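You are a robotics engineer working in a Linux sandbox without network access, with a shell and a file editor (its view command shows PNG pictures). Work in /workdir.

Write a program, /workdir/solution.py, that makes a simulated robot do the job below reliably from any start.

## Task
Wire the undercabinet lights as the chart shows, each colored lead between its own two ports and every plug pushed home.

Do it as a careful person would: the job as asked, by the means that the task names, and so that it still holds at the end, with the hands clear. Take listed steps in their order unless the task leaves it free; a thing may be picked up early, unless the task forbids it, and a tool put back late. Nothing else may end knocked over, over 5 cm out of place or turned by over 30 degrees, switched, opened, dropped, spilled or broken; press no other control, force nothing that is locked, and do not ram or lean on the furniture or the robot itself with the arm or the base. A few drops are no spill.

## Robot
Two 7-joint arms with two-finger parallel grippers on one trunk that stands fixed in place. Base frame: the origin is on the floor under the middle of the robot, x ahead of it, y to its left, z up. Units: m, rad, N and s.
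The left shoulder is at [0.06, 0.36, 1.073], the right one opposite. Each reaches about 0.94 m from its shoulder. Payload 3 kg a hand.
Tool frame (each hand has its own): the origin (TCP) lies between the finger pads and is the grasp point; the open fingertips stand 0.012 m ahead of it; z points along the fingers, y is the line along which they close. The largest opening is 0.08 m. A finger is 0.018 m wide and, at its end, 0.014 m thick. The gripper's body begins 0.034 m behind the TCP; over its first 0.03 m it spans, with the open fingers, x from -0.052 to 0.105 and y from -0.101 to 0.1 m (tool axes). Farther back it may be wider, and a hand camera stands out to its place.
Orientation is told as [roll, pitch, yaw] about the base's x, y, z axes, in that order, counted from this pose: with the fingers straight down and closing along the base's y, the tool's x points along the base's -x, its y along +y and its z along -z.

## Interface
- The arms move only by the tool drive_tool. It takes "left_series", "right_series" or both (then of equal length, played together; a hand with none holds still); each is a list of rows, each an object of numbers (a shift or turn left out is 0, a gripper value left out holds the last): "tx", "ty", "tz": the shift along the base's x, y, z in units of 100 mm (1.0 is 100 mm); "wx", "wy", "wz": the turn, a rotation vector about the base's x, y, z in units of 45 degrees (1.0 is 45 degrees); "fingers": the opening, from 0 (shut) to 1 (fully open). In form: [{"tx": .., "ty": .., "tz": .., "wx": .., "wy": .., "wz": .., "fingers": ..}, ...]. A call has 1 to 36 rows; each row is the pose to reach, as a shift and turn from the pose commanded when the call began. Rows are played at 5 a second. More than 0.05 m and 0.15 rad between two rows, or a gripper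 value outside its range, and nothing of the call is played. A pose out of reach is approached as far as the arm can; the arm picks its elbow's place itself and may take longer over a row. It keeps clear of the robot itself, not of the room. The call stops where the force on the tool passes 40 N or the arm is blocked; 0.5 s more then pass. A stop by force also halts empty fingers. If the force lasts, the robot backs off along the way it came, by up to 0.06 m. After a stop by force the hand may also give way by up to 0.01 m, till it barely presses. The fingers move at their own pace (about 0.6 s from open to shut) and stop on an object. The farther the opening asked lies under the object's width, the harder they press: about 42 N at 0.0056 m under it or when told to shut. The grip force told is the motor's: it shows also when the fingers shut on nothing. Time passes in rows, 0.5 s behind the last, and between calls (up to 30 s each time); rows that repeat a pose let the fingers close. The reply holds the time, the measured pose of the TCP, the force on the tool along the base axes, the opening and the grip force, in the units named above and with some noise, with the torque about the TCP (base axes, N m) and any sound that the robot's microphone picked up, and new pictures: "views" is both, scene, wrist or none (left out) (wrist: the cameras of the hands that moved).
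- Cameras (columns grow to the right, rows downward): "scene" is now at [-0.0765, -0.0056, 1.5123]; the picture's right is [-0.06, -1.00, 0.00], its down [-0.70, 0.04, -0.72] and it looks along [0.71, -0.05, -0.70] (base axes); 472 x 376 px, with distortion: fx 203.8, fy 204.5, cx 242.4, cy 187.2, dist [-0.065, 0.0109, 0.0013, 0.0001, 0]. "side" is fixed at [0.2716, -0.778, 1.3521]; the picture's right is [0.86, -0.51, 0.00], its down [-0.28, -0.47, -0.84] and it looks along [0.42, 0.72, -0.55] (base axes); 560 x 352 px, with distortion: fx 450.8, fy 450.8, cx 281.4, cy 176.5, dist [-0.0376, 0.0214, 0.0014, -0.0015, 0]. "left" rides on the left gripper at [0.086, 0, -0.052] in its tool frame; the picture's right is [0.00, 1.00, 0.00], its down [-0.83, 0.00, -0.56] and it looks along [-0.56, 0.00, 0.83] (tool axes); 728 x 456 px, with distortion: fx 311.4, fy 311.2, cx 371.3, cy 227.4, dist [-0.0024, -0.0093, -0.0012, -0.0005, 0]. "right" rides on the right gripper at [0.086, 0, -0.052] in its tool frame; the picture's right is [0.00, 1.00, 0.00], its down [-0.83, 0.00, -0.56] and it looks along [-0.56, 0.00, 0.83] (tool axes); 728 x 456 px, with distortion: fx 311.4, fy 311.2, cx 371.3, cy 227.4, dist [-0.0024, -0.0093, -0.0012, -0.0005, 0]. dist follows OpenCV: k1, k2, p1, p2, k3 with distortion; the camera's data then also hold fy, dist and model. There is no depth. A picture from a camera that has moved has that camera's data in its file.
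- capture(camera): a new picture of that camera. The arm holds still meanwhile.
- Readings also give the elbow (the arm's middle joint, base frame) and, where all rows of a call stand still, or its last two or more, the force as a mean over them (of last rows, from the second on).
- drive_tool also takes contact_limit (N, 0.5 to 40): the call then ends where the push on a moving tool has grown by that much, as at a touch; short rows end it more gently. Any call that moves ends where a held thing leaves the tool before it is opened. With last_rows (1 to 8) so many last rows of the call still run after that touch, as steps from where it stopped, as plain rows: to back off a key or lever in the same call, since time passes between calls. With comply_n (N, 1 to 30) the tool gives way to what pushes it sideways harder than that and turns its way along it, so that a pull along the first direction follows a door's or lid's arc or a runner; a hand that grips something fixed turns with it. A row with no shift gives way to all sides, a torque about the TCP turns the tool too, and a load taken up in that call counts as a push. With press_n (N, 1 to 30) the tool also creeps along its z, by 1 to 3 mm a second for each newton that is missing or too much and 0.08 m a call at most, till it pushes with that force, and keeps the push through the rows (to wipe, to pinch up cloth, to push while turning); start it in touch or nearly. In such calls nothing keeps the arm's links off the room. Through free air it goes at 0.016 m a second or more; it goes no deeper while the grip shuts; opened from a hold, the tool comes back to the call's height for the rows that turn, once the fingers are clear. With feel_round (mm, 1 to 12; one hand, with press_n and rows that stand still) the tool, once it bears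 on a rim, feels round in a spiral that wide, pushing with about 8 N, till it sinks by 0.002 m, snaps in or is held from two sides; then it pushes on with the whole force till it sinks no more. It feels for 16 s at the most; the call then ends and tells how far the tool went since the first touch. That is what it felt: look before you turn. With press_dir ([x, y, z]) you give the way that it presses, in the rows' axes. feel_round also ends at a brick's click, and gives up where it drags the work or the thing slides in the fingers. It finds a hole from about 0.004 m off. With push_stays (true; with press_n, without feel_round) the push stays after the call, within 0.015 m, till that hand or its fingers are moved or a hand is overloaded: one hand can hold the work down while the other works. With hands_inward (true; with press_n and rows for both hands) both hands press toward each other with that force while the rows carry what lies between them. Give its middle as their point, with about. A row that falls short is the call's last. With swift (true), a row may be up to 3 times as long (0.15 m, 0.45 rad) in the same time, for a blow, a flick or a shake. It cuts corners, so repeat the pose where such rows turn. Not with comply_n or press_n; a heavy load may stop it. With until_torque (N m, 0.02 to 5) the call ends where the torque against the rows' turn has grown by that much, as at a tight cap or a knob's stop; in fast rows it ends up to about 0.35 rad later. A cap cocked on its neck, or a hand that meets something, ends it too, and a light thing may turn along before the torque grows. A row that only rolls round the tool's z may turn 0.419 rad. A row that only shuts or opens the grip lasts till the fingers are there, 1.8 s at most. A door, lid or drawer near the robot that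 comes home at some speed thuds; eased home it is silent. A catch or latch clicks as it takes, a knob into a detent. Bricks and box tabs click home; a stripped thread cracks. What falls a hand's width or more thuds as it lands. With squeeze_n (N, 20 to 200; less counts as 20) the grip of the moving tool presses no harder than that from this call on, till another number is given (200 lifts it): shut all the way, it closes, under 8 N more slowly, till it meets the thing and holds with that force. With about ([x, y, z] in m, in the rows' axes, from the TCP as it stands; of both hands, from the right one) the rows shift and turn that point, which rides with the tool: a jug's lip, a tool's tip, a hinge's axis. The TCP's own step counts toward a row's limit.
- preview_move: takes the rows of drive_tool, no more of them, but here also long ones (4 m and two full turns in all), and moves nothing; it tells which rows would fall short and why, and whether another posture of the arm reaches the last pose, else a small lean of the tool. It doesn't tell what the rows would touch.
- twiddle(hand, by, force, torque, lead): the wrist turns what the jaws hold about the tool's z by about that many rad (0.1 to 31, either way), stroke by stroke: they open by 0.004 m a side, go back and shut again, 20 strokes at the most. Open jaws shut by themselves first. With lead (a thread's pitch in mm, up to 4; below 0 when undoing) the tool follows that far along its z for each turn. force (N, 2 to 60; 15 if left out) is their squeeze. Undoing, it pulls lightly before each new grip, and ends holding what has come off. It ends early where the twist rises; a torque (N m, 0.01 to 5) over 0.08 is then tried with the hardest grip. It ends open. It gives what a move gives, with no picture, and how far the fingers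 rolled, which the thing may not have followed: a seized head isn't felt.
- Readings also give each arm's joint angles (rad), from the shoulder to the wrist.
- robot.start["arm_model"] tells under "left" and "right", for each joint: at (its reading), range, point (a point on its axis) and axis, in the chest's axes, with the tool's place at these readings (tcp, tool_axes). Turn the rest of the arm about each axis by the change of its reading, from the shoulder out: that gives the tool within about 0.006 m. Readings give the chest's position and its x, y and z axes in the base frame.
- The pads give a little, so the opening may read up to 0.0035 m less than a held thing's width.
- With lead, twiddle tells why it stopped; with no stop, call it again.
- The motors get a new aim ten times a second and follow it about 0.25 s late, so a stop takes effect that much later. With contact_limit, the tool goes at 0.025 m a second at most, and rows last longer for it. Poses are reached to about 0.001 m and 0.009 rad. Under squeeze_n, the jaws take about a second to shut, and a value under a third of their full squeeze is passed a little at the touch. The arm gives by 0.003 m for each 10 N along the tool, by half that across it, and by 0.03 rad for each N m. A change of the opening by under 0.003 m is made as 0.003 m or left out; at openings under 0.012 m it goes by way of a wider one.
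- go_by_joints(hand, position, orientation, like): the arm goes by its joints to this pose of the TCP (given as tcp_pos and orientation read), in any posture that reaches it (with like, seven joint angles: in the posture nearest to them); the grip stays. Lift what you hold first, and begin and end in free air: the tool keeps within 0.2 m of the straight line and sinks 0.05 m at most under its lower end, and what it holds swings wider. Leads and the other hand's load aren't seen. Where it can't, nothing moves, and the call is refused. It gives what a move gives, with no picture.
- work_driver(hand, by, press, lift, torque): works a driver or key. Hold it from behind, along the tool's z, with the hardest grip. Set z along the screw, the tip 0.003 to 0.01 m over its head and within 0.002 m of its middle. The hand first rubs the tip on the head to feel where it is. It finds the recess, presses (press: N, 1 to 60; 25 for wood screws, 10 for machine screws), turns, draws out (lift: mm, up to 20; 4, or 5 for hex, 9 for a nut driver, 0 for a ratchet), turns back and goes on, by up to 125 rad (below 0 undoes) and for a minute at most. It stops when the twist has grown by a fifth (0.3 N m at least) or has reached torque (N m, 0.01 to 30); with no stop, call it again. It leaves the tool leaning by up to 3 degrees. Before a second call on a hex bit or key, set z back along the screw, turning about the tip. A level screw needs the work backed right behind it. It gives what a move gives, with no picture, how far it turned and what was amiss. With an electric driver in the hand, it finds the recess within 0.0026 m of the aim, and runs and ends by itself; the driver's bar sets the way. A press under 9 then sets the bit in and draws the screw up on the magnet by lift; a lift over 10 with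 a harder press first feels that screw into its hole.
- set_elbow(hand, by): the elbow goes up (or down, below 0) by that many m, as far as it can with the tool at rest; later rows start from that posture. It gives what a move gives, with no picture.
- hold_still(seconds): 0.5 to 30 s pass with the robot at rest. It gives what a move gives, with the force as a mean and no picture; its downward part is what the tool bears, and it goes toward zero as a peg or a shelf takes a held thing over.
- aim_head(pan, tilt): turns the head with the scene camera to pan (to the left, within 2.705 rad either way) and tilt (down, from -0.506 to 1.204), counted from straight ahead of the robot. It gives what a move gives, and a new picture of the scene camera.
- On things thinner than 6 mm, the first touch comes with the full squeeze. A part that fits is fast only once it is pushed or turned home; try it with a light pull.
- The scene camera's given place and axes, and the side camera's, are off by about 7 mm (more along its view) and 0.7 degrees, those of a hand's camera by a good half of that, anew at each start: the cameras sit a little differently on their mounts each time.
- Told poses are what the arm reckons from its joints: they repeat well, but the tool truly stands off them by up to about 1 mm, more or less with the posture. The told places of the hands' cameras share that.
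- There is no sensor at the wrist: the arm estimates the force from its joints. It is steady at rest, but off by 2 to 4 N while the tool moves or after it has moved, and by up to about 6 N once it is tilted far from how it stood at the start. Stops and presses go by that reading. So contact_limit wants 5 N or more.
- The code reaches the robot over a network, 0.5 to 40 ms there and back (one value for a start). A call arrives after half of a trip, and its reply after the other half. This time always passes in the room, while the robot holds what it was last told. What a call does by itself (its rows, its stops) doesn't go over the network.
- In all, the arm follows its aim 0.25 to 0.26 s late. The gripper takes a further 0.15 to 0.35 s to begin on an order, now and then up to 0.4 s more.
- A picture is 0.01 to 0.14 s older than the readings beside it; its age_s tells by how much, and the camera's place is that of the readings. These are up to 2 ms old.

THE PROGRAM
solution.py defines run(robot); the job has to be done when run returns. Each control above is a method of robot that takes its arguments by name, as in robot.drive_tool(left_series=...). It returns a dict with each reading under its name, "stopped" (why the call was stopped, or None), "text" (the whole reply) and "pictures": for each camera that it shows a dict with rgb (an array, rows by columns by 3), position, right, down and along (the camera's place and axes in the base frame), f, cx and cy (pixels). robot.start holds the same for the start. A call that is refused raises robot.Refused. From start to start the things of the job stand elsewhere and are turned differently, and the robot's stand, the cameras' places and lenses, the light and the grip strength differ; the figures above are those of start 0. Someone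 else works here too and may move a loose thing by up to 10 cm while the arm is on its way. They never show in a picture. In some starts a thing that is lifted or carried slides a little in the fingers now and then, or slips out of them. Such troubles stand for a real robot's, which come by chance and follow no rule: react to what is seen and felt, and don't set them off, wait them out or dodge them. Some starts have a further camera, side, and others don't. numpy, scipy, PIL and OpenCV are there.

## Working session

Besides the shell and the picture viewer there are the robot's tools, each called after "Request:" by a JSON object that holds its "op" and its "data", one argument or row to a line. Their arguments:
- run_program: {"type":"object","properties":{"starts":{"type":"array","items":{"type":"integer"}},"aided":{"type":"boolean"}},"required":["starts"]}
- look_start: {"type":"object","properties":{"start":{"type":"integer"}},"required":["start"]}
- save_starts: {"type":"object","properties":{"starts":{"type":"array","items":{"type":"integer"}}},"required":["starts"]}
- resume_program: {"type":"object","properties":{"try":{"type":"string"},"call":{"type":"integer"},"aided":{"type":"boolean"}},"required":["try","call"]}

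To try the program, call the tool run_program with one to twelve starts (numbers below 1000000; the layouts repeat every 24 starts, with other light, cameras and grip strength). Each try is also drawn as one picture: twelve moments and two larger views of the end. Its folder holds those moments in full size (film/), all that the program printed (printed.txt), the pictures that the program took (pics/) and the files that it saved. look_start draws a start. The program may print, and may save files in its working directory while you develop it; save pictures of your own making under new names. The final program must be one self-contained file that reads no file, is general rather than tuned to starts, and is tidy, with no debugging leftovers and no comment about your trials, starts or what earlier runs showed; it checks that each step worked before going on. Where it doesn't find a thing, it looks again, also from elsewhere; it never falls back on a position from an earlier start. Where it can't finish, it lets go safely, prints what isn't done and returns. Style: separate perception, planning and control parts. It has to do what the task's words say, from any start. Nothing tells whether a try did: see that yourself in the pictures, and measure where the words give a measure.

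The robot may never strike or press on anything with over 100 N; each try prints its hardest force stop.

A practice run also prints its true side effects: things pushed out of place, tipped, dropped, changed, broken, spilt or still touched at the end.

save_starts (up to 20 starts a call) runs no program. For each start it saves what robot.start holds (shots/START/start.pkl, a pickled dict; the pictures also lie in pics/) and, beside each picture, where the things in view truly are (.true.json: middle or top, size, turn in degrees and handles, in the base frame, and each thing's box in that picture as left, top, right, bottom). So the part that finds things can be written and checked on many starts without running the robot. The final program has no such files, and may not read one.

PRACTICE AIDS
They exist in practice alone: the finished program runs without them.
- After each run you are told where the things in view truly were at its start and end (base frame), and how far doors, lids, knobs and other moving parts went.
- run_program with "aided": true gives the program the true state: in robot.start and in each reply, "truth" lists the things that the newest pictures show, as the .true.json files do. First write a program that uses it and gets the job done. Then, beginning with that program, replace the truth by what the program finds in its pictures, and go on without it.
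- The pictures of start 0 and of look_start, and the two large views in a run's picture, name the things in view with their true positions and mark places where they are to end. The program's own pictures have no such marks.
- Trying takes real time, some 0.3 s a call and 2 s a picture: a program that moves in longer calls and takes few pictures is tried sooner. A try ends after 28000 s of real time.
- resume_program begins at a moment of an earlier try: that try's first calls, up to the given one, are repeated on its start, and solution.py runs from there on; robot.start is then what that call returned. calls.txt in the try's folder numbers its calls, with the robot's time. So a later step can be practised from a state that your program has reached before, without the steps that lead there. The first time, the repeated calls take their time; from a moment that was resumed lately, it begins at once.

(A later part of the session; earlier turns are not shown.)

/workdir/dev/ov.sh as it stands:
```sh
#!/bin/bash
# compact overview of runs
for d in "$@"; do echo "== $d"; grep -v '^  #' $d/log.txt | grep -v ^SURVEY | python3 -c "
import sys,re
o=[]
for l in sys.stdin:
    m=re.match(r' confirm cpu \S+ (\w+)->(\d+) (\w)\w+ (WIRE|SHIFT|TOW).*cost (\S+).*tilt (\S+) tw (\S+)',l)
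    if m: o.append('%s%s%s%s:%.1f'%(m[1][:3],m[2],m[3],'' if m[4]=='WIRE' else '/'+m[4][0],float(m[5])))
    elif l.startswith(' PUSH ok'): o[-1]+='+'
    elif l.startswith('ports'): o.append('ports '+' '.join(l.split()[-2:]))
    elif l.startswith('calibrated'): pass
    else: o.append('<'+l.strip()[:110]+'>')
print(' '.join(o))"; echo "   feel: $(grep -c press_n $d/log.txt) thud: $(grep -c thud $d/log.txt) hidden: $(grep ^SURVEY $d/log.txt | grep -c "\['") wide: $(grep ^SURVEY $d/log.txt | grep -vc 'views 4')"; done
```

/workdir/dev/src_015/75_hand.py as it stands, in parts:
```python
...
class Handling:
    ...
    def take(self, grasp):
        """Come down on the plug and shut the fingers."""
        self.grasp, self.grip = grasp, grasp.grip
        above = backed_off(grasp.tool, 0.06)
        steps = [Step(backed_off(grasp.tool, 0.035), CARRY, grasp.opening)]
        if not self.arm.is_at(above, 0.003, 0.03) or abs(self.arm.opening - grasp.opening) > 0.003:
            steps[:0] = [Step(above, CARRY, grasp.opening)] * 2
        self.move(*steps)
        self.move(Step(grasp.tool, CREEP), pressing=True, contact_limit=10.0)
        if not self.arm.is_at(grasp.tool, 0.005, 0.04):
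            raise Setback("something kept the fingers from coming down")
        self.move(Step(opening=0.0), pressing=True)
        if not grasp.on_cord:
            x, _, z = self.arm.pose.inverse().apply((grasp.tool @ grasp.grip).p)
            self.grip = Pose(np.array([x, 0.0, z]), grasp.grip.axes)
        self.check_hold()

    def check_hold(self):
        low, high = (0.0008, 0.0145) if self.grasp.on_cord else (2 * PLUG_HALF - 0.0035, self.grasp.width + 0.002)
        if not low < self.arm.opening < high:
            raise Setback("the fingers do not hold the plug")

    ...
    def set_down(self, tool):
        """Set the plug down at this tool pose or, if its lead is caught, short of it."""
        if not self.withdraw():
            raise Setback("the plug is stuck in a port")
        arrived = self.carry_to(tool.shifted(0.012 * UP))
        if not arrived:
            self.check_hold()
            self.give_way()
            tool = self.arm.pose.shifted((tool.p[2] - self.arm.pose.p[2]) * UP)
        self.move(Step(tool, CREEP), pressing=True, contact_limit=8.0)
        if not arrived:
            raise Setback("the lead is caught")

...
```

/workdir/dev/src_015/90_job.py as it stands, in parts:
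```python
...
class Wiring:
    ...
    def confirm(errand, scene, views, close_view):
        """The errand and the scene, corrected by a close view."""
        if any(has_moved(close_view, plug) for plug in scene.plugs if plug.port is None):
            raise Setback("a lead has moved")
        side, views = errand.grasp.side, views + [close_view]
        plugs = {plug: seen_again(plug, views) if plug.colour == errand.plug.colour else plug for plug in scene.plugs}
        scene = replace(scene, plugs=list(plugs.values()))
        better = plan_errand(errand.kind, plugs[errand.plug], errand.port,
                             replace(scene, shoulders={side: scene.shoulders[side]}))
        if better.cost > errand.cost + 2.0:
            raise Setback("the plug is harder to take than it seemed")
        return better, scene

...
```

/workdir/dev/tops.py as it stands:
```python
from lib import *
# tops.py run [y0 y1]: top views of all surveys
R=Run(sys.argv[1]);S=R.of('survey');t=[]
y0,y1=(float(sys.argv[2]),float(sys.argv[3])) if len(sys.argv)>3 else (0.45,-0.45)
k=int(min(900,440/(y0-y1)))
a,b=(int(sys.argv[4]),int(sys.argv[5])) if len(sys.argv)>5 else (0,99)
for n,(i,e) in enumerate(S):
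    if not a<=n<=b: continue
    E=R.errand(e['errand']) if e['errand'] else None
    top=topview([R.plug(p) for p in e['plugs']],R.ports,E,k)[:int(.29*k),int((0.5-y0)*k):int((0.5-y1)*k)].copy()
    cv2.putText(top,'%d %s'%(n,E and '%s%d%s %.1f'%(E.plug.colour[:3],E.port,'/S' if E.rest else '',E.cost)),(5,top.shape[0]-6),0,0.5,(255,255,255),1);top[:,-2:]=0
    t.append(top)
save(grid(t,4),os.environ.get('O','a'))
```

Request:
{"op": "run_program", "data": {
  "starts": [2025,2026,2027,2028,2030,2031,2032,2033,2034,2035,2036,2037]
}}

```text
start 2025: the program ran to its end; ended at 719 s after 299 calls; force stops 1, the hardest at 43 N; side effects: none; picture: runs/015_start2025/film.png
truly, at the start (base frame, m): yellow lead middle [0.66, 0.278, 0.743]; yellow plug middle [0.757, 0.298, 0.747], turned -94.0 degrees; yellow plug middle [0.753, 0.242, 0.747], turned -94.0 degrees; red lead middle [0.551, 0.007, 0.742]; red plug middle [0.648, 0.029, 0.747], turned -94.0 degrees; red plug middle [0.645, -0.028, 0.748], turned -95.0 degrees; blue lead middle [0.642, -0.029, 0.744]; blue plug middle [0.744, 0.002, 0.747], turned -112.0 degrees; blue plug middle [0.723, -0.05, 0.747], turned -112.0 degrees; black lead middle [0.63, -0.219, 0.743]; black plug middle [0.72, -0.175, 0.747], turned -82.0 degrees; black plug middle [0.728, -0.231, 0.747], turned -80.0 degrees; white lead middle [0.625, -0.289, 0.744]; white plug middle [0.718, -0.266, 0.747], turned -95.0 degrees; white plug middle [0.723, -0.322, 0.747], turned -93.0 degrees; green lead middle [0.533, -0.332, 0.741]
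truly, at the end (base frame, m): yellow lead middle [0.693, 0.102, 0.757]; yellow plug middle [0.786, 0.155, 0.775], turned -90.0 degrees; yellow plug middle [0.786, 0.045, 0.775], turned -90.0 degrees; red lead middle [0.726, 0.129, 0.767]; red plug middle [0.786, 0.09, 0.775], turned -90.0 degrees; red plug middle [0.786, 0.225, 0.775], turned -89.0 degrees; blue lead middle [0.726, -0.148, 0.77]; blue plug middle [0.786, -0.077, 0.775], turned -92.0 degrees; blue plug middle [0.786, -0.198, 0.775], turned -90.0 degrees; black lead middle [0.698, -0.088, 0.755]; black plug middle [0.786, 0.0, 0.775], turned -89.0 degrees; black plug middle [0.786, -0.154, 0.775], turned -90.0 degrees; white lead middle [0.694, -0.318, 0.757]; white plug middle [0.786, -0.288, 0.775], turned -90.0 degrees; white plug middle [0.786, -0.364, 0.775], turned -90.0 degrees; green lead middle [0.712, -0.359, 0.772]
All plugs are home.

start 2026: the program ran to its end; ended at 579 s after 246 calls; force stops 0; side effects: none; picture: runs/015_start2026/film.png
truly, at the start (base frame, m): yellow lead middle [0.641, 0.447, 0.743]; yellow plug middle [0.733, 0.411, 0.747], turned -128.0 degrees; yellow plug middle [0.699, 0.367, 0.747], turned -128.0 degrees; red lead middle [0.675, 0.164, 0.743]; red plug middle [0.746, 0.233, 0.747], turned -62.0 degrees; red plug middle [0.772, 0.184, 0.747], turned -62.0 degrees; blue lead middle [0.621, 0.079, 0.744]; blue plug middle [0.694, 0.151, 0.748], turned -59.0 degrees; blue plug middle [0.715, 0.099, 0.747], turned -61.0 degrees; black lead middle [0.622, 0.008, 0.745]; black plug middle [0.721, -0.008, 0.747], turned -114.0 degrees; black plug middle [0.696, -0.056, 0.747], turned -115.0 degrees; white lead middle [0.613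, -0.127, 0.743]; white plug middle [0.71, -0.115, 0.747], turned -97.0 degrees; white plug middle [0.704, -0.17, 0.747], turned -102.0 degrees; green lead middle [0.572, -0.221, 0.743]
truly, at the end (base frame, m): yellow lead middle [0.713, 0.25, 0.762]; yellow plug middle [0.786, 0.305, 0.775], turned -90.0 degrees; yellow plug middle [0.786, 0.195, 0.775], turned -90.0 degrees; red lead middle [0.698, 0.3, 0.767]; red plug middle [0.786, 0.375, 0.775], turned -89.0 degrees; red plug middle [0.786, 0.24, 0.775], turned -90.0 degrees; blue lead middle [0.693, 0.012, 0.757]; blue plug middle [0.786, 0.072, 0.775], turned -90.0 degrees; blue plug middle [0.786, -0.049, 0.775], turned -91.0 degrees; black lead middle [0.709, 0.075, 0.769]; black plug middle [0.786, -0.004, 0.775], turned -90.0 degrees; black plug middle [0.786, 0.15, 0.775], turned -90.0 degrees; white lead middle [0.692, -0.174, 0.757]; white plug middle [0.786, -0.139, 0.775], turned -90.0 degrees; white plug middle [0.786, -0.214, 0.775], turned -90.0 degrees; green lead middle [0.703, -0.2, 0.763]
All plugs are home.

start 2027: the program ran to its end; ended at 489 s after 214 calls; force stops 3, the hardest at 43 N; side effects: none; picture: runs/015_start2027/film.png
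truly, at the start (base frame, m): yellow lead middle [0.646, 0.229, 0.743]; yellow plug middle [0.745, 0.227, 0.747], turned -107.0 degrees; yellow plug middle [0.729, 0.174, 0.747], turned -107.0 degrees; red lead middle [0.589, 0.112, 0.743]; red plug middle [0.689, 0.11, 0.747], turned -107.0 degrees; red plug middle [0.672, 0.057, 0.747], turned -107.0 degrees; blue lead middle [0.659, -0.073, 0.743]; blue plug middle [0.743, -0.022, 0.747], turned -75.0 degrees; blue plug middle [0.758, -0.076, 0.747], turned -75.0 degrees; black lead middle [0.602, -0.16, 0.743]; black plug middle [0.701, -0.154, 0.747], turned -103.0 degrees; black plug middle [0.689, -0.208, 0.747], turned -103.0 degrees; white lead middle [0.652, -0.262, 0.743]; white plug middle [0.75, -0.248, 0.747], turned -98.0 degrees; white plug middle [0.742, -0.303, 0.747], turned -98.0 degrees; green lead middle [0.671, -0.522, 0.743]
truly, at the end (base frame, m): yellow lead middle [0.695, 0.116, 0.759]; yellow plug middle [0.786, 0.155, 0.775], turned -90.0 degrees; yellow plug middle [0.786, 0.045, 0.775], turned -91.0 degrees; red lead middle [0.697, 0.141, 0.758]; red plug middle [0.786, 0.225, 0.775], turned -90.0 degrees; red plug middle [0.786, 0.09, 0.775], turned -90.0 degrees; blue lead middle [0.695, -0.122, 0.759]; blue plug middle [0.786, -0.078, 0.775], turned -90.0 degrees; blue plug middle [0.786, -0.199, 0.775], turned -91.0 degrees; black lead middle [0.7, -0.096, 0.76]; black plug middle [0.786, -0.001, 0.775], turned -89.0 degrees; black plug middle [0.786, -0.154, 0.775], turned -90.0 degrees; white lead middle [0.701, -0.348, 0.759]; white plug middle [0.785, -0.289, 0.775], turned -91.0 degrees; white plug middle [0.786, -0.364, 0.775], turned -90.0 degrees; green lead middle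 [0.703, -0.349, 0.76]
All plugs are home.

start 2028: the program ran to its end; ended at 937 s after 387 calls; force stops 2, the hardest at 41 N; side effects: none; picture: runs/015_start2028/film.png
truly, at the start (base frame, m): yellow lead middle [0.594, 0.098, 0.743]; yellow plug middle [0.662, 0.17, 0.747], turned -59.0 degrees; yellow plug middle [0.69, 0.122, 0.747], turned -59.0 degrees; red lead middle [0.655, 0.009, 0.744]; red plug middle [0.727, 0.071, 0.747], turned -71.0 degrees; red plug middle [0.758, 0.02, 0.747], turned -67.0 degrees; blue lead middle [0.655, -0.019, 0.744]; blue plug middle [0.747, -0.065, 0.747], turned -131.0 degrees; blue plug middle [0.704, -0.101, 0.747], turned -130.0 degrees; black lead middle [0.641, -0.265, 0.743]; black plug middle [0.725, -0.21, 0.747], turned -72.0 degrees; black plug middle [0.742, -0.267, 0.747], turned -76.0 degrees; white lead middle [0.624, -0.36, 0.744]; white plug middle [0.738, -0.36, 0.747], turned -98.0 degrees; white plug middle [0.694, -0.391, 0.748], turned -90.0 degrees; green lead middle [0.609, -0.446, 0.744]
truly, at the end (base frame, m): yellow lead middle [0.705, 0.052, 0.779]; yellow plug middle [0.786, 0.105, 0.775], turned -90.0 degrees; yellow plug middle [0.785, -0.005, 0.775], turned -90.0 degrees; red lead middle [0.7, 0.086, 0.769]; red plug middle [0.786, 0.175, 0.775], turned -90.0 degrees; red plug middle [0.785, 0.04, 0.776], turned -89.0 degrees; blue lead middle [0.724, -0.149, 0.783]; blue plug middle [0.786, -0.128, 0.775], turned -91.0 degrees; blue plug middle [0.784, -0.249, 0.775], turned -89.0 degrees; black lead middle [0.697, -0.121, 0.755]; black plug middle [0.786, -0.05, 0.775], turned -90.0 degrees; black plug middle [0.786, -0.203, 0.775], turned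 -90.0 degrees; white lead middle [0.722, -0.349, 0.777]; white plug middle [0.786, -0.414, 0.775], turned -90.0 degrees; white plug middle [0.786, -0.338, 0.776], turned -90.0 degrees; green lead middle [0.716, -0.409, 0.757]
All plugs are home.

start 2030: the program ran to its end; ended at 490 s after 220 calls; force stops 0; side effects: none; picture: runs/015_start2030/film.png
truly, at the start (base frame, m): yellow lead middle [0.6, 0.416, 0.743]; yellow plug middle [0.698, 0.424, 0.747], turned -101.0 degrees; yellow plug middle [0.687, 0.369, 0.747], turned -102.0 degrees; red lead middle [0.528, 0.236, 0.74]; red plug middle [0.608, 0.295, 0.747], turned -70.0 degrees; red plug middle [0.627, 0.242, 0.747], turned -70.0 degrees; blue lead middle [0.623, 0.189, 0.744]; blue plug middle [0.723, 0.214, 0.747], turned -98.0 degrees; blue plug middle [0.715, 0.159, 0.747], turned -98.0 degrees; black lead middle [0.651, 0.127, 0.743]; black plug middle [0.747, 0.104, 0.747], turned -120.0 degrees; black plug middle [0.719, 0.055, 0.747], turned -120.0 degrees; white lead middle [0.588, -0.073, 0.743]; white plug middle [0.684, -0.047, 0.747], turned -91.0 degrees; white plug middle [0.683, -0.103, 0.747], turned -91.0 degrees; green lead middle [0.677, -0.243, 0.743]
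truly, at the end (base frame, m): yellow lead middle [0.693, 0.3, 0.756]; yellow plug middle [0.786, 0.355, 0.775], turned -90.0 degrees; yellow plug middle [0.786, 0.245, 0.775], turned -90.0 degrees; red lead middle [0.714, 0.349, 0.764]; red plug middle [0.786, 0.29, 0.775], turned -90.0 degrees; red plug middle [0.786, 0.425, 0.775], turned -89.0 degrees; blue lead middle [0.693, 0.055, 0.758]; blue plug middle [0.786, 0.122, 0.775], turned -90.0 degrees; blue plug middle [0.786, 0.001, 0.775], turned -90.0 degrees; black lead middle [0.696, 0.124, 0.757]; black plug middle [0.786, 0.2, 0.775], turned -90.0 degrees; black plug middle [0.786, 0.046, 0.775], turned -90.0 degrees; white lead middle [0.7, -0.147, 0.759]; white plug middle [0.786, -0.089, 0.775], turned -90.0 degrees; white plug middle [0.786, -0.164, 0.775], turned -90.0 degrees; green lead middle [0.703, -0.148, 0.761]
All plugs are home.

start 2031: the program ran to its end; ended at 660 s after 272 calls; force stops 2, the hardest at 51 N; side effects: none; picture: runs/015_start2031/film.png
truly, at the start (base frame, m): yellow lead middle [0.601, 0.376, 0.743]; yellow plug middle [0.7, 0.381, 0.747], turned -104.0 degrees; yellow plug middle [0.686, 0.326, 0.747], turned -104.0 degrees; red lead middle [0.637, 0.227, 0.743]; red plug middle [0.733, 0.25, 0.747], turned -93.0 degrees; red plug middle [0.73, 0.194, 0.747], turned -93.0 degrees; blue lead middle [0.545, 0.003, 0.742]; blue plug middle [0.624, 0.063, 0.747], turned -69.0 degrees; blue plug middle [0.644, 0.011, 0.747], turned -69.0 degrees; black lead middle [0.608, -0.061, 0.743]; black plug middle [0.71, -0.053, 0.747], turned -115.0 degrees; black plug middle [0.686, -0.104, 0.747], turned -115.0 degrees; white lead middle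 [0.66, -0.191, 0.743]; white plug middle [0.754, -0.158, 0.747], turned -87.0 degrees; white plug middle [0.757, -0.213, 0.747], turned -87.0 degrees; green lead middle [0.565, -0.346, 0.743]
truly, at the end (base frame, m): yellow lead middle [0.696, 0.184, 0.756]; yellow plug middle [0.786, 0.255, 0.775], turned -90.0 degrees; yellow plug middle [0.786, 0.145, 0.775], turned -90.0 degrees; red lead middle [0.694, 0.258, 0.757]; red plug middle [0.786, 0.325, 0.775], turned -90.0 degrees; red plug middle [0.786, 0.19, 0.775], turned -90.0 degrees; blue lead middle [0.703, -0.029, 0.773]; blue plug middle [0.786, -0.099, 0.775], turned -90.0 degrees; blue plug middle [0.785, 0.021, 0.774], turned -2.0 degrees; black lead middle [0.746, -0.032, 0.769]; black plug middle [0.785, 0.099, 0.775], turned -87.0 degrees; black plug middle [0.785, -0.055, 0.775], turned -86.0 degrees; white lead middle [0.751, -0.205, 0.775]; white plug middle [0.785, -0.188, 0.775], turned -93.0 degrees; white plug middle [0.785, -0.263, 0.775], turned 87.0 degrees; green lead middle [0.704, -0.25, 0.756]
All plugs are home.

start 2032: the program ran to its end; ended at 453 s after 203 calls; force stops 1, the hardest at 43 N; side effects: none; picture: runs/015_start2032/film.png
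truly, at the start (base frame, m): yellow lead middle [0.575, 0.295, 0.743]; yellow plug middle [0.67, 0.267, 0.747], turned -123.0 degrees; yellow plug middle [0.639, 0.22, 0.747], turned -123.0 degrees; red lead middle [0.66, 0.124, 0.743]; red plug middle [0.752, 0.163, 0.747], turned -84.0 degrees; red plug middle [0.758, 0.107, 0.747], turned -84.0 degrees; blue lead middle [0.575, -0.039, 0.743]; blue plug middle [0.668, -0.004, 0.747], turned -86.0 degrees; blue plug middle [0.672, -0.06, 0.747], turned -86.0 degrees; black lead middle [0.653, -0.168, 0.743]; black plug middle [0.752, -0.159, 0.747], turned -101.0 degrees; black plug middle [0.742, -0.214, 0.747], turned -101.0 degrees; white lead middle [0.666, -0.337, 0.743]; white plug middle [0.74, -0.271, 0.747], turned -64.0 degrees; white plug middle [0.764, -0.321, 0.747], turned -64.0 degrees; green lead middle [0.635, -0.448, 0.743]
truly, at the end (base frame, m): yellow lead middle [0.693, 0.099, 0.758]; yellow plug middle [0.786, 0.155, 0.775], turned -90.0 degrees; yellow plug middle [0.786, 0.045, 0.775], turned -90.0 degrees; red lead middle [0.694, 0.158, 0.757]; red plug middle [0.786, 0.225, 0.775], turned -90.0 degrees; red plug middle [0.786, 0.09, 0.775], turned -90.0 degrees; blue lead middle [0.693, -0.138, 0.757]; blue plug middle [0.786, -0.078, 0.775], turned -90.0 degrees; blue plug middle [0.786, -0.199, 0.775], turned -90.0 degrees; black lead middle [0.698, -0.078, 0.761]; black plug middle [0.786, 0.0, 0.775], turned -90.0 degrees; black plug middle [0.786, -0.154, 0.775], turned -90.0 degrees; white lead middle [0.692, -0.325, 0.757]; white plug middle [0.786, -0.289, 0.775], turned -90.0 degrees; white plug middle [0.786, -0.364, 0.775], turned -90.0 degrees; green lead middle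 [0.703, -0.35, 0.763]
All plugs are home.

start 2033: the program ran to its end; ended at 572 s after 248 calls; force stops 3, the hardest at 45 N; side effects: none; picture: runs/015_start2033/film.png
truly, at the start (base frame, m): yellow lead middle [0.618, 0.101, 0.744]; yellow plug middle [0.696, 0.159, 0.747], turned -71.0 degrees; yellow plug middle [0.717, 0.109, 0.747], turned -69.0 degrees; red lead middle [0.616, 0.082, 0.744]; red plug middle [0.712, 0.06, 0.748], turned -116.0 degrees; red plug middle [0.687, 0.015, 0.747], turned -115.0 degrees; blue lead middle [0.634, -0.098, 0.743]; blue plug middle [0.732, -0.078, 0.747], turned -95.0 degrees; blue plug middle [0.727, -0.134, 0.747], turned -95.0 degrees; black lead middle [0.602, -0.211, 0.743]; black plug middle [0.701, -0.214, 0.747], turned -108.0 degrees; black plug middle [0.684, -0.267, 0.747], turned -108.0 degrees; white lead middle [0.669, -0.329, 0.743]; white plug middle [0.768, -0.32, 0.747], turned -101.0 degrees; white plug middle [0.757, -0.375, 0.747], turned -101.0 degrees; green lead middle [0.583, -0.52, 0.743]
truly, at the end (base frame, m): yellow lead middle [0.735, 0.103, 0.772]; yellow plug middle [0.786, 0.105, 0.775], turned -8.0 degrees; yellow plug middle [0.785, -0.004, 0.775], turned -93.0 degrees; red lead middle [0.715, 0.094, 0.76]; red plug middle [0.786, 0.175, 0.776], turned -90.0 degrees; red plug middle [0.786, 0.04, 0.775], turned -90.0 degrees; blue lead middle [0.697, -0.183, 0.759]; blue plug middle [0.786, -0.128, 0.775], turned -90.0 degrees; blue plug middle [0.786, -0.249, 0.775], turned -90.0 degrees; black lead middle [0.695, -0.128, 0.757]; black plug middle [0.786, -0.051, 0.775], turned -89.0 degrees; black plug middle [0.786, -0.204, 0.775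], turned -90.0 degrees; white lead middle [0.692, -0.375, 0.757]; white plug middle [0.786, -0.339, 0.775], turned -90.0 degrees; white plug middle [0.785, -0.414, 0.775], turned -90.0 degrees; green lead middle [0.703, -0.4, 0.762]
All plugs are home.

start 2034: the program ran to its end; ended at 499 s after 223 calls; force stops 0; side effects: none; picture: runs/015_start2034/film.png
truly, at the start (base frame, m): yellow lead middle [0.674, 0.442, 0.743]; yellow plug middle [0.773, 0.439, 0.747], turned -108.0 degrees; yellow plug middle [0.756, 0.386, 0.747], turned -108.0 degrees; red lead middle [0.594, 0.329, 0.743]; red plug middle [0.693, 0.32, 0.747], turned -111.0 degrees; red plug middle [0.672, 0.268, 0.747], turned -111.0 degrees; blue lead middle [0.619, 0.205, 0.743]; blue plug middle [0.717, 0.191, 0.747], turned -114.0 degrees; blue plug middle [0.694, 0.14, 0.747], turned -114.0 degrees; black lead middle [0.665, -0.009, 0.743]; black plug middle [0.74, 0.051, 0.747], turned -61.0 degrees; black plug middle [0.767, 0.002, 0.747], turned -61.0 degrees; white lead middle [0.594, -0.09, 0.743]; white plug middle [0.688, -0.057, 0.747], turned -87.0 degrees; white plug middle [0.691, -0.113, 0.747], turned -87.0 degrees; green lead middle [0.683, -0.218, 0.743]
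truly, at the end (base frame, m): yellow lead middle [0.693, 0.29, 0.757]; yellow plug middle [0.786, 0.355, 0.775], turned -90.0 degrees; yellow plug middle [0.786, 0.245, 0.775], turned -90.0 degrees; red lead middle [0.694, 0.357, 0.757]; red plug middle [0.786, 0.425, 0.775], turned -90.0 degrees; red plug middle [0.785, 0.29, 0.775], turned -90.0 degrees; blue lead middle [0.693, 0.062, 0.756]; blue plug middle [0.786, 0.122, 0.774], turned -90.0 degrees; blue plug middle [0.785, 0.001, 0.774], turned -91.0 degrees; black lead middle [0.698, 0.13, 0.759]; black plug middle [0.785, 0.2, 0.774], turned -90.0 degrees; black plug middle [0.786, 0.046, 0.775], turned -90.0 degrees; white lead middle [0.692, -0.129, 0.757]; white plug middle [0.786, -0.089, 0.775], turned -90.0 degrees; white plug middle [0.786, -0.164, 0.775], turned -90.0 degrees; green lead middle [0.705, -0.148, 0.763]
All plugs are home.

start 2035: the program ran to its end; ended at 641 s after 282 calls; force stops 0; side effects: none; picture: runs/015_start2035/film.png
truly, at the start (base frame, m): yellow lead middle [0.554, 0.217, 0.742]; yellow plug middle [0.653, 0.212, 0.747], turned -109.0 degrees; yellow plug middle [0.634, 0.159, 0.747], turned -109.0 degrees; red lead middle [0.687, 0.133, 0.748]; red plug middle [0.754, 0.213, 0.747], turned -64.0 degrees; red plug middle [0.778, 0.162, 0.747], turned -64.0 degrees; blue lead middle [0.621, 0.089, 0.743]; blue plug middle [0.719, 0.074, 0.747], turned -115.0 degrees; blue plug middle [0.696, 0.024, 0.747], turned -115.0 degrees; black lead middle [0.598, -0.191, 0.743]; black plug middle [0.67, -0.123, 0.747], turned -63.0 degrees; black plug middle [0.696, -0.172, 0.747], turned -63.0 degrees; white lead middle [0.627, -0.314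, 0.743]; white plug middle [0.699, -0.246, 0.747], turned -63.0 degrees; white plug middle [0.725, -0.296, 0.747], turned -63.0 degrees; green lead middle [0.639, -0.459, 0.743]
truly, at the end (base frame, m): yellow lead middle [0.693, 0.149, 0.757]; yellow plug middle [0.786, 0.205, 0.775], turned -90.0 degrees; yellow plug middle [0.786, 0.095, 0.775], turned -90.0 degrees; red lead middle [0.693, 0.198, 0.759]; red plug middle [0.786, 0.275, 0.775], turned -90.0 degrees; red plug middle [0.786, 0.14, 0.775], turned -90.0 degrees; blue lead middle [0.7, -0.065, 0.759]; blue plug middle [0.786, -0.028, 0.775], turned -90.0 degrees; blue plug middle [0.786, -0.149, 0.775], turned -91.0 degrees; black lead middle [0.699, -0.045, 0.76]; black plug middle [0.785, 0.049, 0.775], turned -87.0 degrees; black plug middle [0.786, -0.104, 0.775], turned -90.0 degrees; white lead middle [0.692, -0.277, 0.757]; white plug middle [0.786, -0.239, 0.775], turned -90.0 degrees; white plug middle [0.786, -0.314, 0.775], turned -90.0 degrees; green lead middle [0.703, -0.298, 0.762]
All plugs are home.

start 2036: the program ran to its end; ended at 618 s after 259 calls; force stops 1, the hardest at 40 N; side effects: none; picture: runs/015_start2036/film.png
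truly, at the start (base frame, m): yellow lead middle [0.675, 0.249, 0.743]; yellow plug middle [0.76, 0.299, 0.747], turned -76.0 degrees; yellow plug middle [0.773, 0.245, 0.747], turned -76.0 degrees; red lead middle [0.537, 0.088, 0.741]; red plug middle [0.623, 0.138, 0.747], turned -77.0 degrees; red plug middle [0.636, 0.083, 0.747], turned -77.0 degrees; blue lead middle [0.547, -0.021, 0.742]; blue plug middle [0.638, 0.016, 0.747], turned -84.0 degrees; blue plug middle [0.644, -0.039, 0.747], turned -84.0 degrees; black lead middle [0.674, -0.141, 0.743]; black plug middle [0.746, -0.08, 0.747], turned -64.0 degrees; black plug middle [0.771, -0.13, 0.747], turned -64.0 degrees; white lead middle [0.59, -0.191, 0.743]; white plug middle [0.688, -0.206, 0.747], turned -116.0 degrees; white plug middle [0.664, -0.257, 0.747], turned -116.0 degrees; green lead middle [0.609, -0.296, 0.743]
truly, at the end (base frame, m): yellow lead middle [0.693, 0.15, 0.757]; yellow plug middle [0.786, 0.205, 0.775], turned -90.0 degrees; yellow plug middle [0.786, 0.095, 0.775], turned -90.0 degrees; red lead middle [0.702, 0.204, 0.773]; red plug middle [0.786, 0.14, 0.775], turned 95.0 degrees; red plug middle [0.786, 0.275, 0.775], turned -90.0 degrees; blue lead middle [0.705, -0.08, 0.774]; blue plug middle [0.786, -0.149, 0.775], turned -90.0 degrees; blue plug middle [0.786, -0.028, 0.774], turned -18.0 degrees; black lead middle [0.698, -0.029, 0.755]; black plug middle [0.786, 0.049, 0.775], turned -89.0 degrees; black plug middle [0.786, -0.104, 0.775], turned -90.0 degrees; white lead middle [0.692, -0.277, 0.757]; white plug middle [0.786, -0.239, 0.775], turned -90.0 degrees; white plug middle [0.786, -0.314, 0.775], turned -90.0 degrees; green lead middle [0.703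, -0.298, 0.763]
All plugs are home.

start 2037: the program ran to its end; ended at 502 s after 213 calls; force stops 1, the hardest at 41 N; side effects: none; picture: runs/015_start2037/film.png
truly, at the start (base frame, m): yellow lead middle [0.593, 0.374, 0.743]; yellow plug middle [0.691, 0.384, 0.747], turned -100.0 degrees; yellow plug middle [0.681, 0.329, 0.747], turned -100.0 degrees; red lead middle [0.6, 0.203, 0.743]; red plug middle [0.699, 0.205, 0.747], turned -105.0 degrees; red plug middle [0.685, 0.151, 0.747], turned -105.0 degrees; blue lead middle [0.586, 0.07, 0.744]; blue plug middle [0.679, 0.106, 0.747], turned -85.0 degrees; blue plug middle [0.684, 0.05, 0.747], turned -86.0 degrees; black lead middle [0.657, 0.047, 0.743]; black plug middle [0.756, 0.042, 0.747], turned -109.0 degrees; black plug middle [0.737, -0.011, 0.747], turned -109.0 degrees; white lead middle [0.61, -0.157, 0.743]; white plug middle [0.705, -0.128, 0.747], turned -89.0 degrees; white plug middle [0.706, -0.184, 0.747], turned -89.0 degrees; green lead middle [0.608, -0.274, 0.743]
truly, at the end (base frame, m): yellow lead middle [0.693, 0.203, 0.756]; yellow plug middle [0.785, 0.255, 0.774], turned -89.0 degrees; yellow plug middle [0.786, 0.145, 0.775], turned -90.0 degrees; red lead middle [0.697, 0.243, 0.757]; red plug middle [0.786, 0.325, 0.775], turned -90.0 degrees; red plug middle [0.786, 0.19, 0.775], turned -90.0 degrees; blue lead middle [0.693, -0.046, 0.757]; blue plug middle [0.786, 0.022, 0.775], turned -90.0 degrees; blue plug middle [0.786, -0.099, 0.775], turned -90.0 degrees; black lead middle [0.696, 0.024, 0.757]; black plug middle [0.786, 0.1, 0.775], turned -90.0 degrees; black plug middle [0.786, -0.054, 0.775], turned -90.0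 degrees; white lead middle [0.692, -0.227, 0.757]; white plug middle [0.786, -0.189, 0.775], turned -90.0 degrees; white plug middle [0.786, -0.264, 0.775], turned -90.0 degrees; green lead middle [0.703, -0.25, 0.763]
All plugs are home.
```

```bash
cd /workdir/dev; ./ov.sh ../runs/015* | grep -v "feel:\|^$" | sed -e 's/ports 0.03[0-9]* ryrykbkbgwwg//' -e 's/<!! \([a-z_]*\) Setback /<\1: /g' -e 's/the plug is harder to take than it seemed/harder/g' -e 's/the fingers do not hold the plug/nohold/g' -e 's/something kept the fingers from coming down/blocked/g' -e 's/the lead is caught/caught/g' -e 's/<PIN [-0-9.]*>//g' | cut -c1-1100
```

```text
== ../runs/015_start2025
 red2l/S:4.7 red0l/S:2.4 blu5r:0.5+ yel3l:0.5+ yel1l:0.4+ red2l:0.4 <take: nohold> whi9r/S:3.6 whi10r:0.3+ bla4r:0.6+ bla6r:0.4+ <confirm: harder> gre8r:0.3+ gre11r/S:4.5 whi9r:0.4+ gre11r:1.7 + blu7r/S:8.8 blu7r:0.3 + red2l/S:3.6 red2l:1.0 <take: nohold> <confirm: a lead has moved> red0l:1.3 + red2l/T:4.7 red2l/S:2.9 red2l:0.4+ <INSPECT [-0.3, -1.5, 0.0, 0.5, -1.5, 0.0, -5.5, -0.3, 0.3, 0.3, 0.0, 0.0]> <END 718.7>
== ../runs/015_start2026
 bla6r/S:2.5 whi9r:0.3+ gre11r:0.3+ gre8r:0.3+ whi10r:0.3+ red0l:0.4+ yel3l/S:2.8 red2l/S:3.7 red2l:0.5+ yel3l:0.4+ yel1l/S:4.5 yel1l/S:4.2 yel1l:0.4+ bla6r:0.6+ bla4l:0.3+ blu7l/S:3.7 blu7r:0.5+ blu5l:0.7+ <INSPECT [1.1, -0.4, -0.4, -0.6, -0.6, 0.6, -4.6, 0.6, 0.6, 0.6, 0.4, -1.1]> <END 578.9>
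== ../runs/015_start2027
 bla6r/S:4.8 whi10r:0.4 + whi9r:0.5+ red2l:0.4+ yel1l/S:2.3 red0l:0.5+ gre8r:0.4+ gre11r:0.9+ yel3l:0.5+ yel1l:0.4+ blu5r/S:2.3 bla4r:0.6+ bla6r:0.4+ blu7r:0.4+ blu5r:0.4 + <INSPECT [-0.6, 0.4, -2.1, 0.4, -1.9, 0.1, -0.1, -0.1, 0.1, 0.1, 0.4, -0.9]> <END 488.6>
== ../runs/015_start2028
 blu5r/S:3.0 bla4r/S:2.3 bla6r:0.3+ gre8r:0.3+ gre11r:0.3+ blu7r:0.3+ yel3r:0.6+ yel1l:0.3+ red0l:1.1 + bla4r/T:5.3 red2l:4.4 <line_up: the plug could not be carried to its port> red2r/S:3.8 bla4r/S:3.1 bla4r:0.5+ red2l/S:8.9 <set_down: caught> red2l:9.9 + blu5r/T:8.3 <hover: the hand did not get over the plug> <hover: the hand did not get over the plug> blu5r:5.7+ whi10r/S:3.5 <take: nohold> whi10r/T:4.6 <confirm: a lead has moved> <confirm: harder> whi10r/S:2.8 whi9r/T:4.5 <take: nohold> whi9r/S:5.0 whi9r/T:4.5 whi10r/S:2.8 whi9r/S:2.7 whi10r:1.3+ whi9r/S:2.6 whi9r:0.4+ <INSPECT [0.6, -0.9, 0.6, 1.4, -1.1, -0.1, -1.6, -0.1, 0.1, -1.4, 0.1, 0.1]> <END 936.8>
== ../runs/015_start2030
 whi10r:0.3+ whi9r:0.4+ bla4l:0.5+ bla6l:0.5+ gre8r:1.2+ gre11r:1.0+ blu7l/S:3.9 blu5l:0.3+ blu7l/S:3.8 blu7l:0.6+ yel3l:0.3+ yel1l:0.3+ red0l:0.3+ red2l:2.8  <PUSH FAILED [-7.2, 194.1, 31.7] h0 r-1> red2l:0.8+ <INSPECT [-0.4, 0.6, -1.1, 0.9, -1.4, 0.6, -4.6, 0.1, 0.1, -0.1, -0.1, 0.1]> <END 490.2>
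== ../runs/015_start2031
 gre11r:0.3+ red2l:0.3+ yel3l:0.3+ yel1l/S:3.4 red0l:0.3+ yel1l:0.3+ whi9r:0.4+ gre8r:0.3+ whi10r/S:3.1 whi10r/S:2.8 whi10r:1.9  <PUSH FAILED [-29.8, -264.4, 22.0] h0 r-2> <set_down: caught> whi10r:0.7  <PUSH FAILED [-22.9, -264.2, 38.1] h0 r-1> bla6r:0.6+ whi10r/T:4.9 <set_down: caught> blu7r:0.3+ blu5l:0.9+ bla4r/S:5.0 bla4l:3.2+ whi10r:4.4 + <INSPECT [0.0, 0.3, -1.3, -1.5, -1.3, -0.8, 0.3, 0.0, 1.3, 1.3, 1.3, -1.3]> <END 659.5>
== ../runs/015_start2032
 gre11r:0.3+ bla6r:0.3+ blu7r:0.3+ blu5r:0.4+ bla4r/S:3.3 bla4l:0.8 + red0l:0.3+ red2l:0.6+ whi9r:0.4+ gre8r:0.5+ yel3l:0.4+ yel1l/S:3.0 yel1l:0.4+ whi10r:2.3+ <INSPECT [0.1, -1.4, -1.6, 0.6, 0.4, 0.1, -5.1, 0.1, 0.4, -0.9, -0.1, -1.6]> <END 452.7>
== ../runs/015_start2033
 gre11r:0.4+ blu5r:0.4+ bla4r:0.4+ bla6r:0.4+ blu7r/S:3.2 blu7r:0.5 <take: nohold> blu7r:0.7+ red2l:0.4 + whi9r:0.8+ gre8r:0.4+ whi10r:0.9+ yel3l:0.7 + yel1l:1.2+ red0l/S:5.2 <take: nohold> <confirm: harder> red0l/S:9.3 <set_down: caught> <confirm: harder> red0l/S:7.7 red0l:0.9+ <INSPECT [0.3, -0.5, -0.5, -0.5, 0.0, 0.8, -4.3, 0.3, 0.3, 0.3, 0.0, -1.8]> <END 572.0>
== ../runs/015_start2034
 red2l:0.2+ whi10r:0.3+ yel3l:0.4+ yel1l/S:3.6 red0l:0.3+ yel1l:0.7+ whi9r/S:4.6 whi9r:0.3+ bla6l:0.9+ blu7l:0.6+ blu5l:0.5+ bla4l/S:3.5 bla4l:0.6+ gre11r:0.5+ gre8r/S:4.1 gre8r:0.4+ <INSPECT [0.4, -1.1, 1.1, -0.6, 0.9, -0.1, -4.6, 0.1, 0.9, -0.6, 0.6, -0.9]> <END 499.3>
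== ../runs/015_start2035
 whi9r:0.3+ whi10r:0.3+ blu7r:0.4+ bla4r/S:3.8 blu5r/S:3.6 blu5r:0.5+ gre8r:0.3+ gre11r:0.8+ yel3l:0.4+ red0l/S:2.4 red2l:0.3+ yel1l:0.3+ red0l:0.3+ bla4l:0.5+ bla6r/T:7.4 bla6l/T:4.7 bla6r/S:3.9 bla6r:1.5  <PUSH FAILED [-8.8, -52.2, 32.1] h-0 r-0> bla6r/S:3.1 bla6r:0.8+ <INSPECT [-0.4, 0.6, -0.9, 0.6, -1.1, 0.4, -5.1, 0.1, 1.1, -0.1, 0.4, -1.6]> <END 641.0>
== ../runs/015_start2036
 yel3l:0.8 + yel1l:1.2+ red0l:0.3+ red2l:0.3 <PUSH FAILED [-27.9, 202.4, 41.7] h-0 r-2> red2l:0.7+ whi9r/S:3.7 gre8r:0.3+ whi10r:0.8+ whi9r:0.4+ gre11r:0.8 + bla6r:1.1+ blu7r:0.3+ blu5r:3.0  <PUSH FAILED [-8.2, 34.8, 39.4] h-0 r-0> <set_down: caught> blu5l/S:4.2 bla4l:2.9 + blu5r/S:3.8 blu5l/S:6.8 blu5r:0.5+ <INSPECT [0.4, 0.9, -0.4, -0.6, -0.6, -0.1, -0.4, 0.9, 0.6, 0.1, 0.9, -1.4]> <END 617.6>
== ../runs/015_start2037
 gre11r:0.3+ gre8r/S:2.5 whi10r:0.3+ whi9r:0.3+ gre8r:0.3+ blu7r:0.7+ red2l:0.3+ yel3l:0.3+ yel1l:0.4+ red0l/S:2.8 red0l:0.5+ blu5l/S:2.6 bla4l:0.5+ bla6r:0.5+ blu5l:0.6 + <INSPECT [-0.5, 1.0, 0.0, 0.5, -1.5, 0.3, -5.0, 0.0, 0.0, -0.3, 0.3, 0.3]> <END 501.9>
```

```bash
cd /workdir/dev; O=a python tops.py 015_start2028 0.42 -0.42 0 27; O=b python tops.py 015_start2025 0.42 -0.42 0 23
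```

```text
(no output)
```

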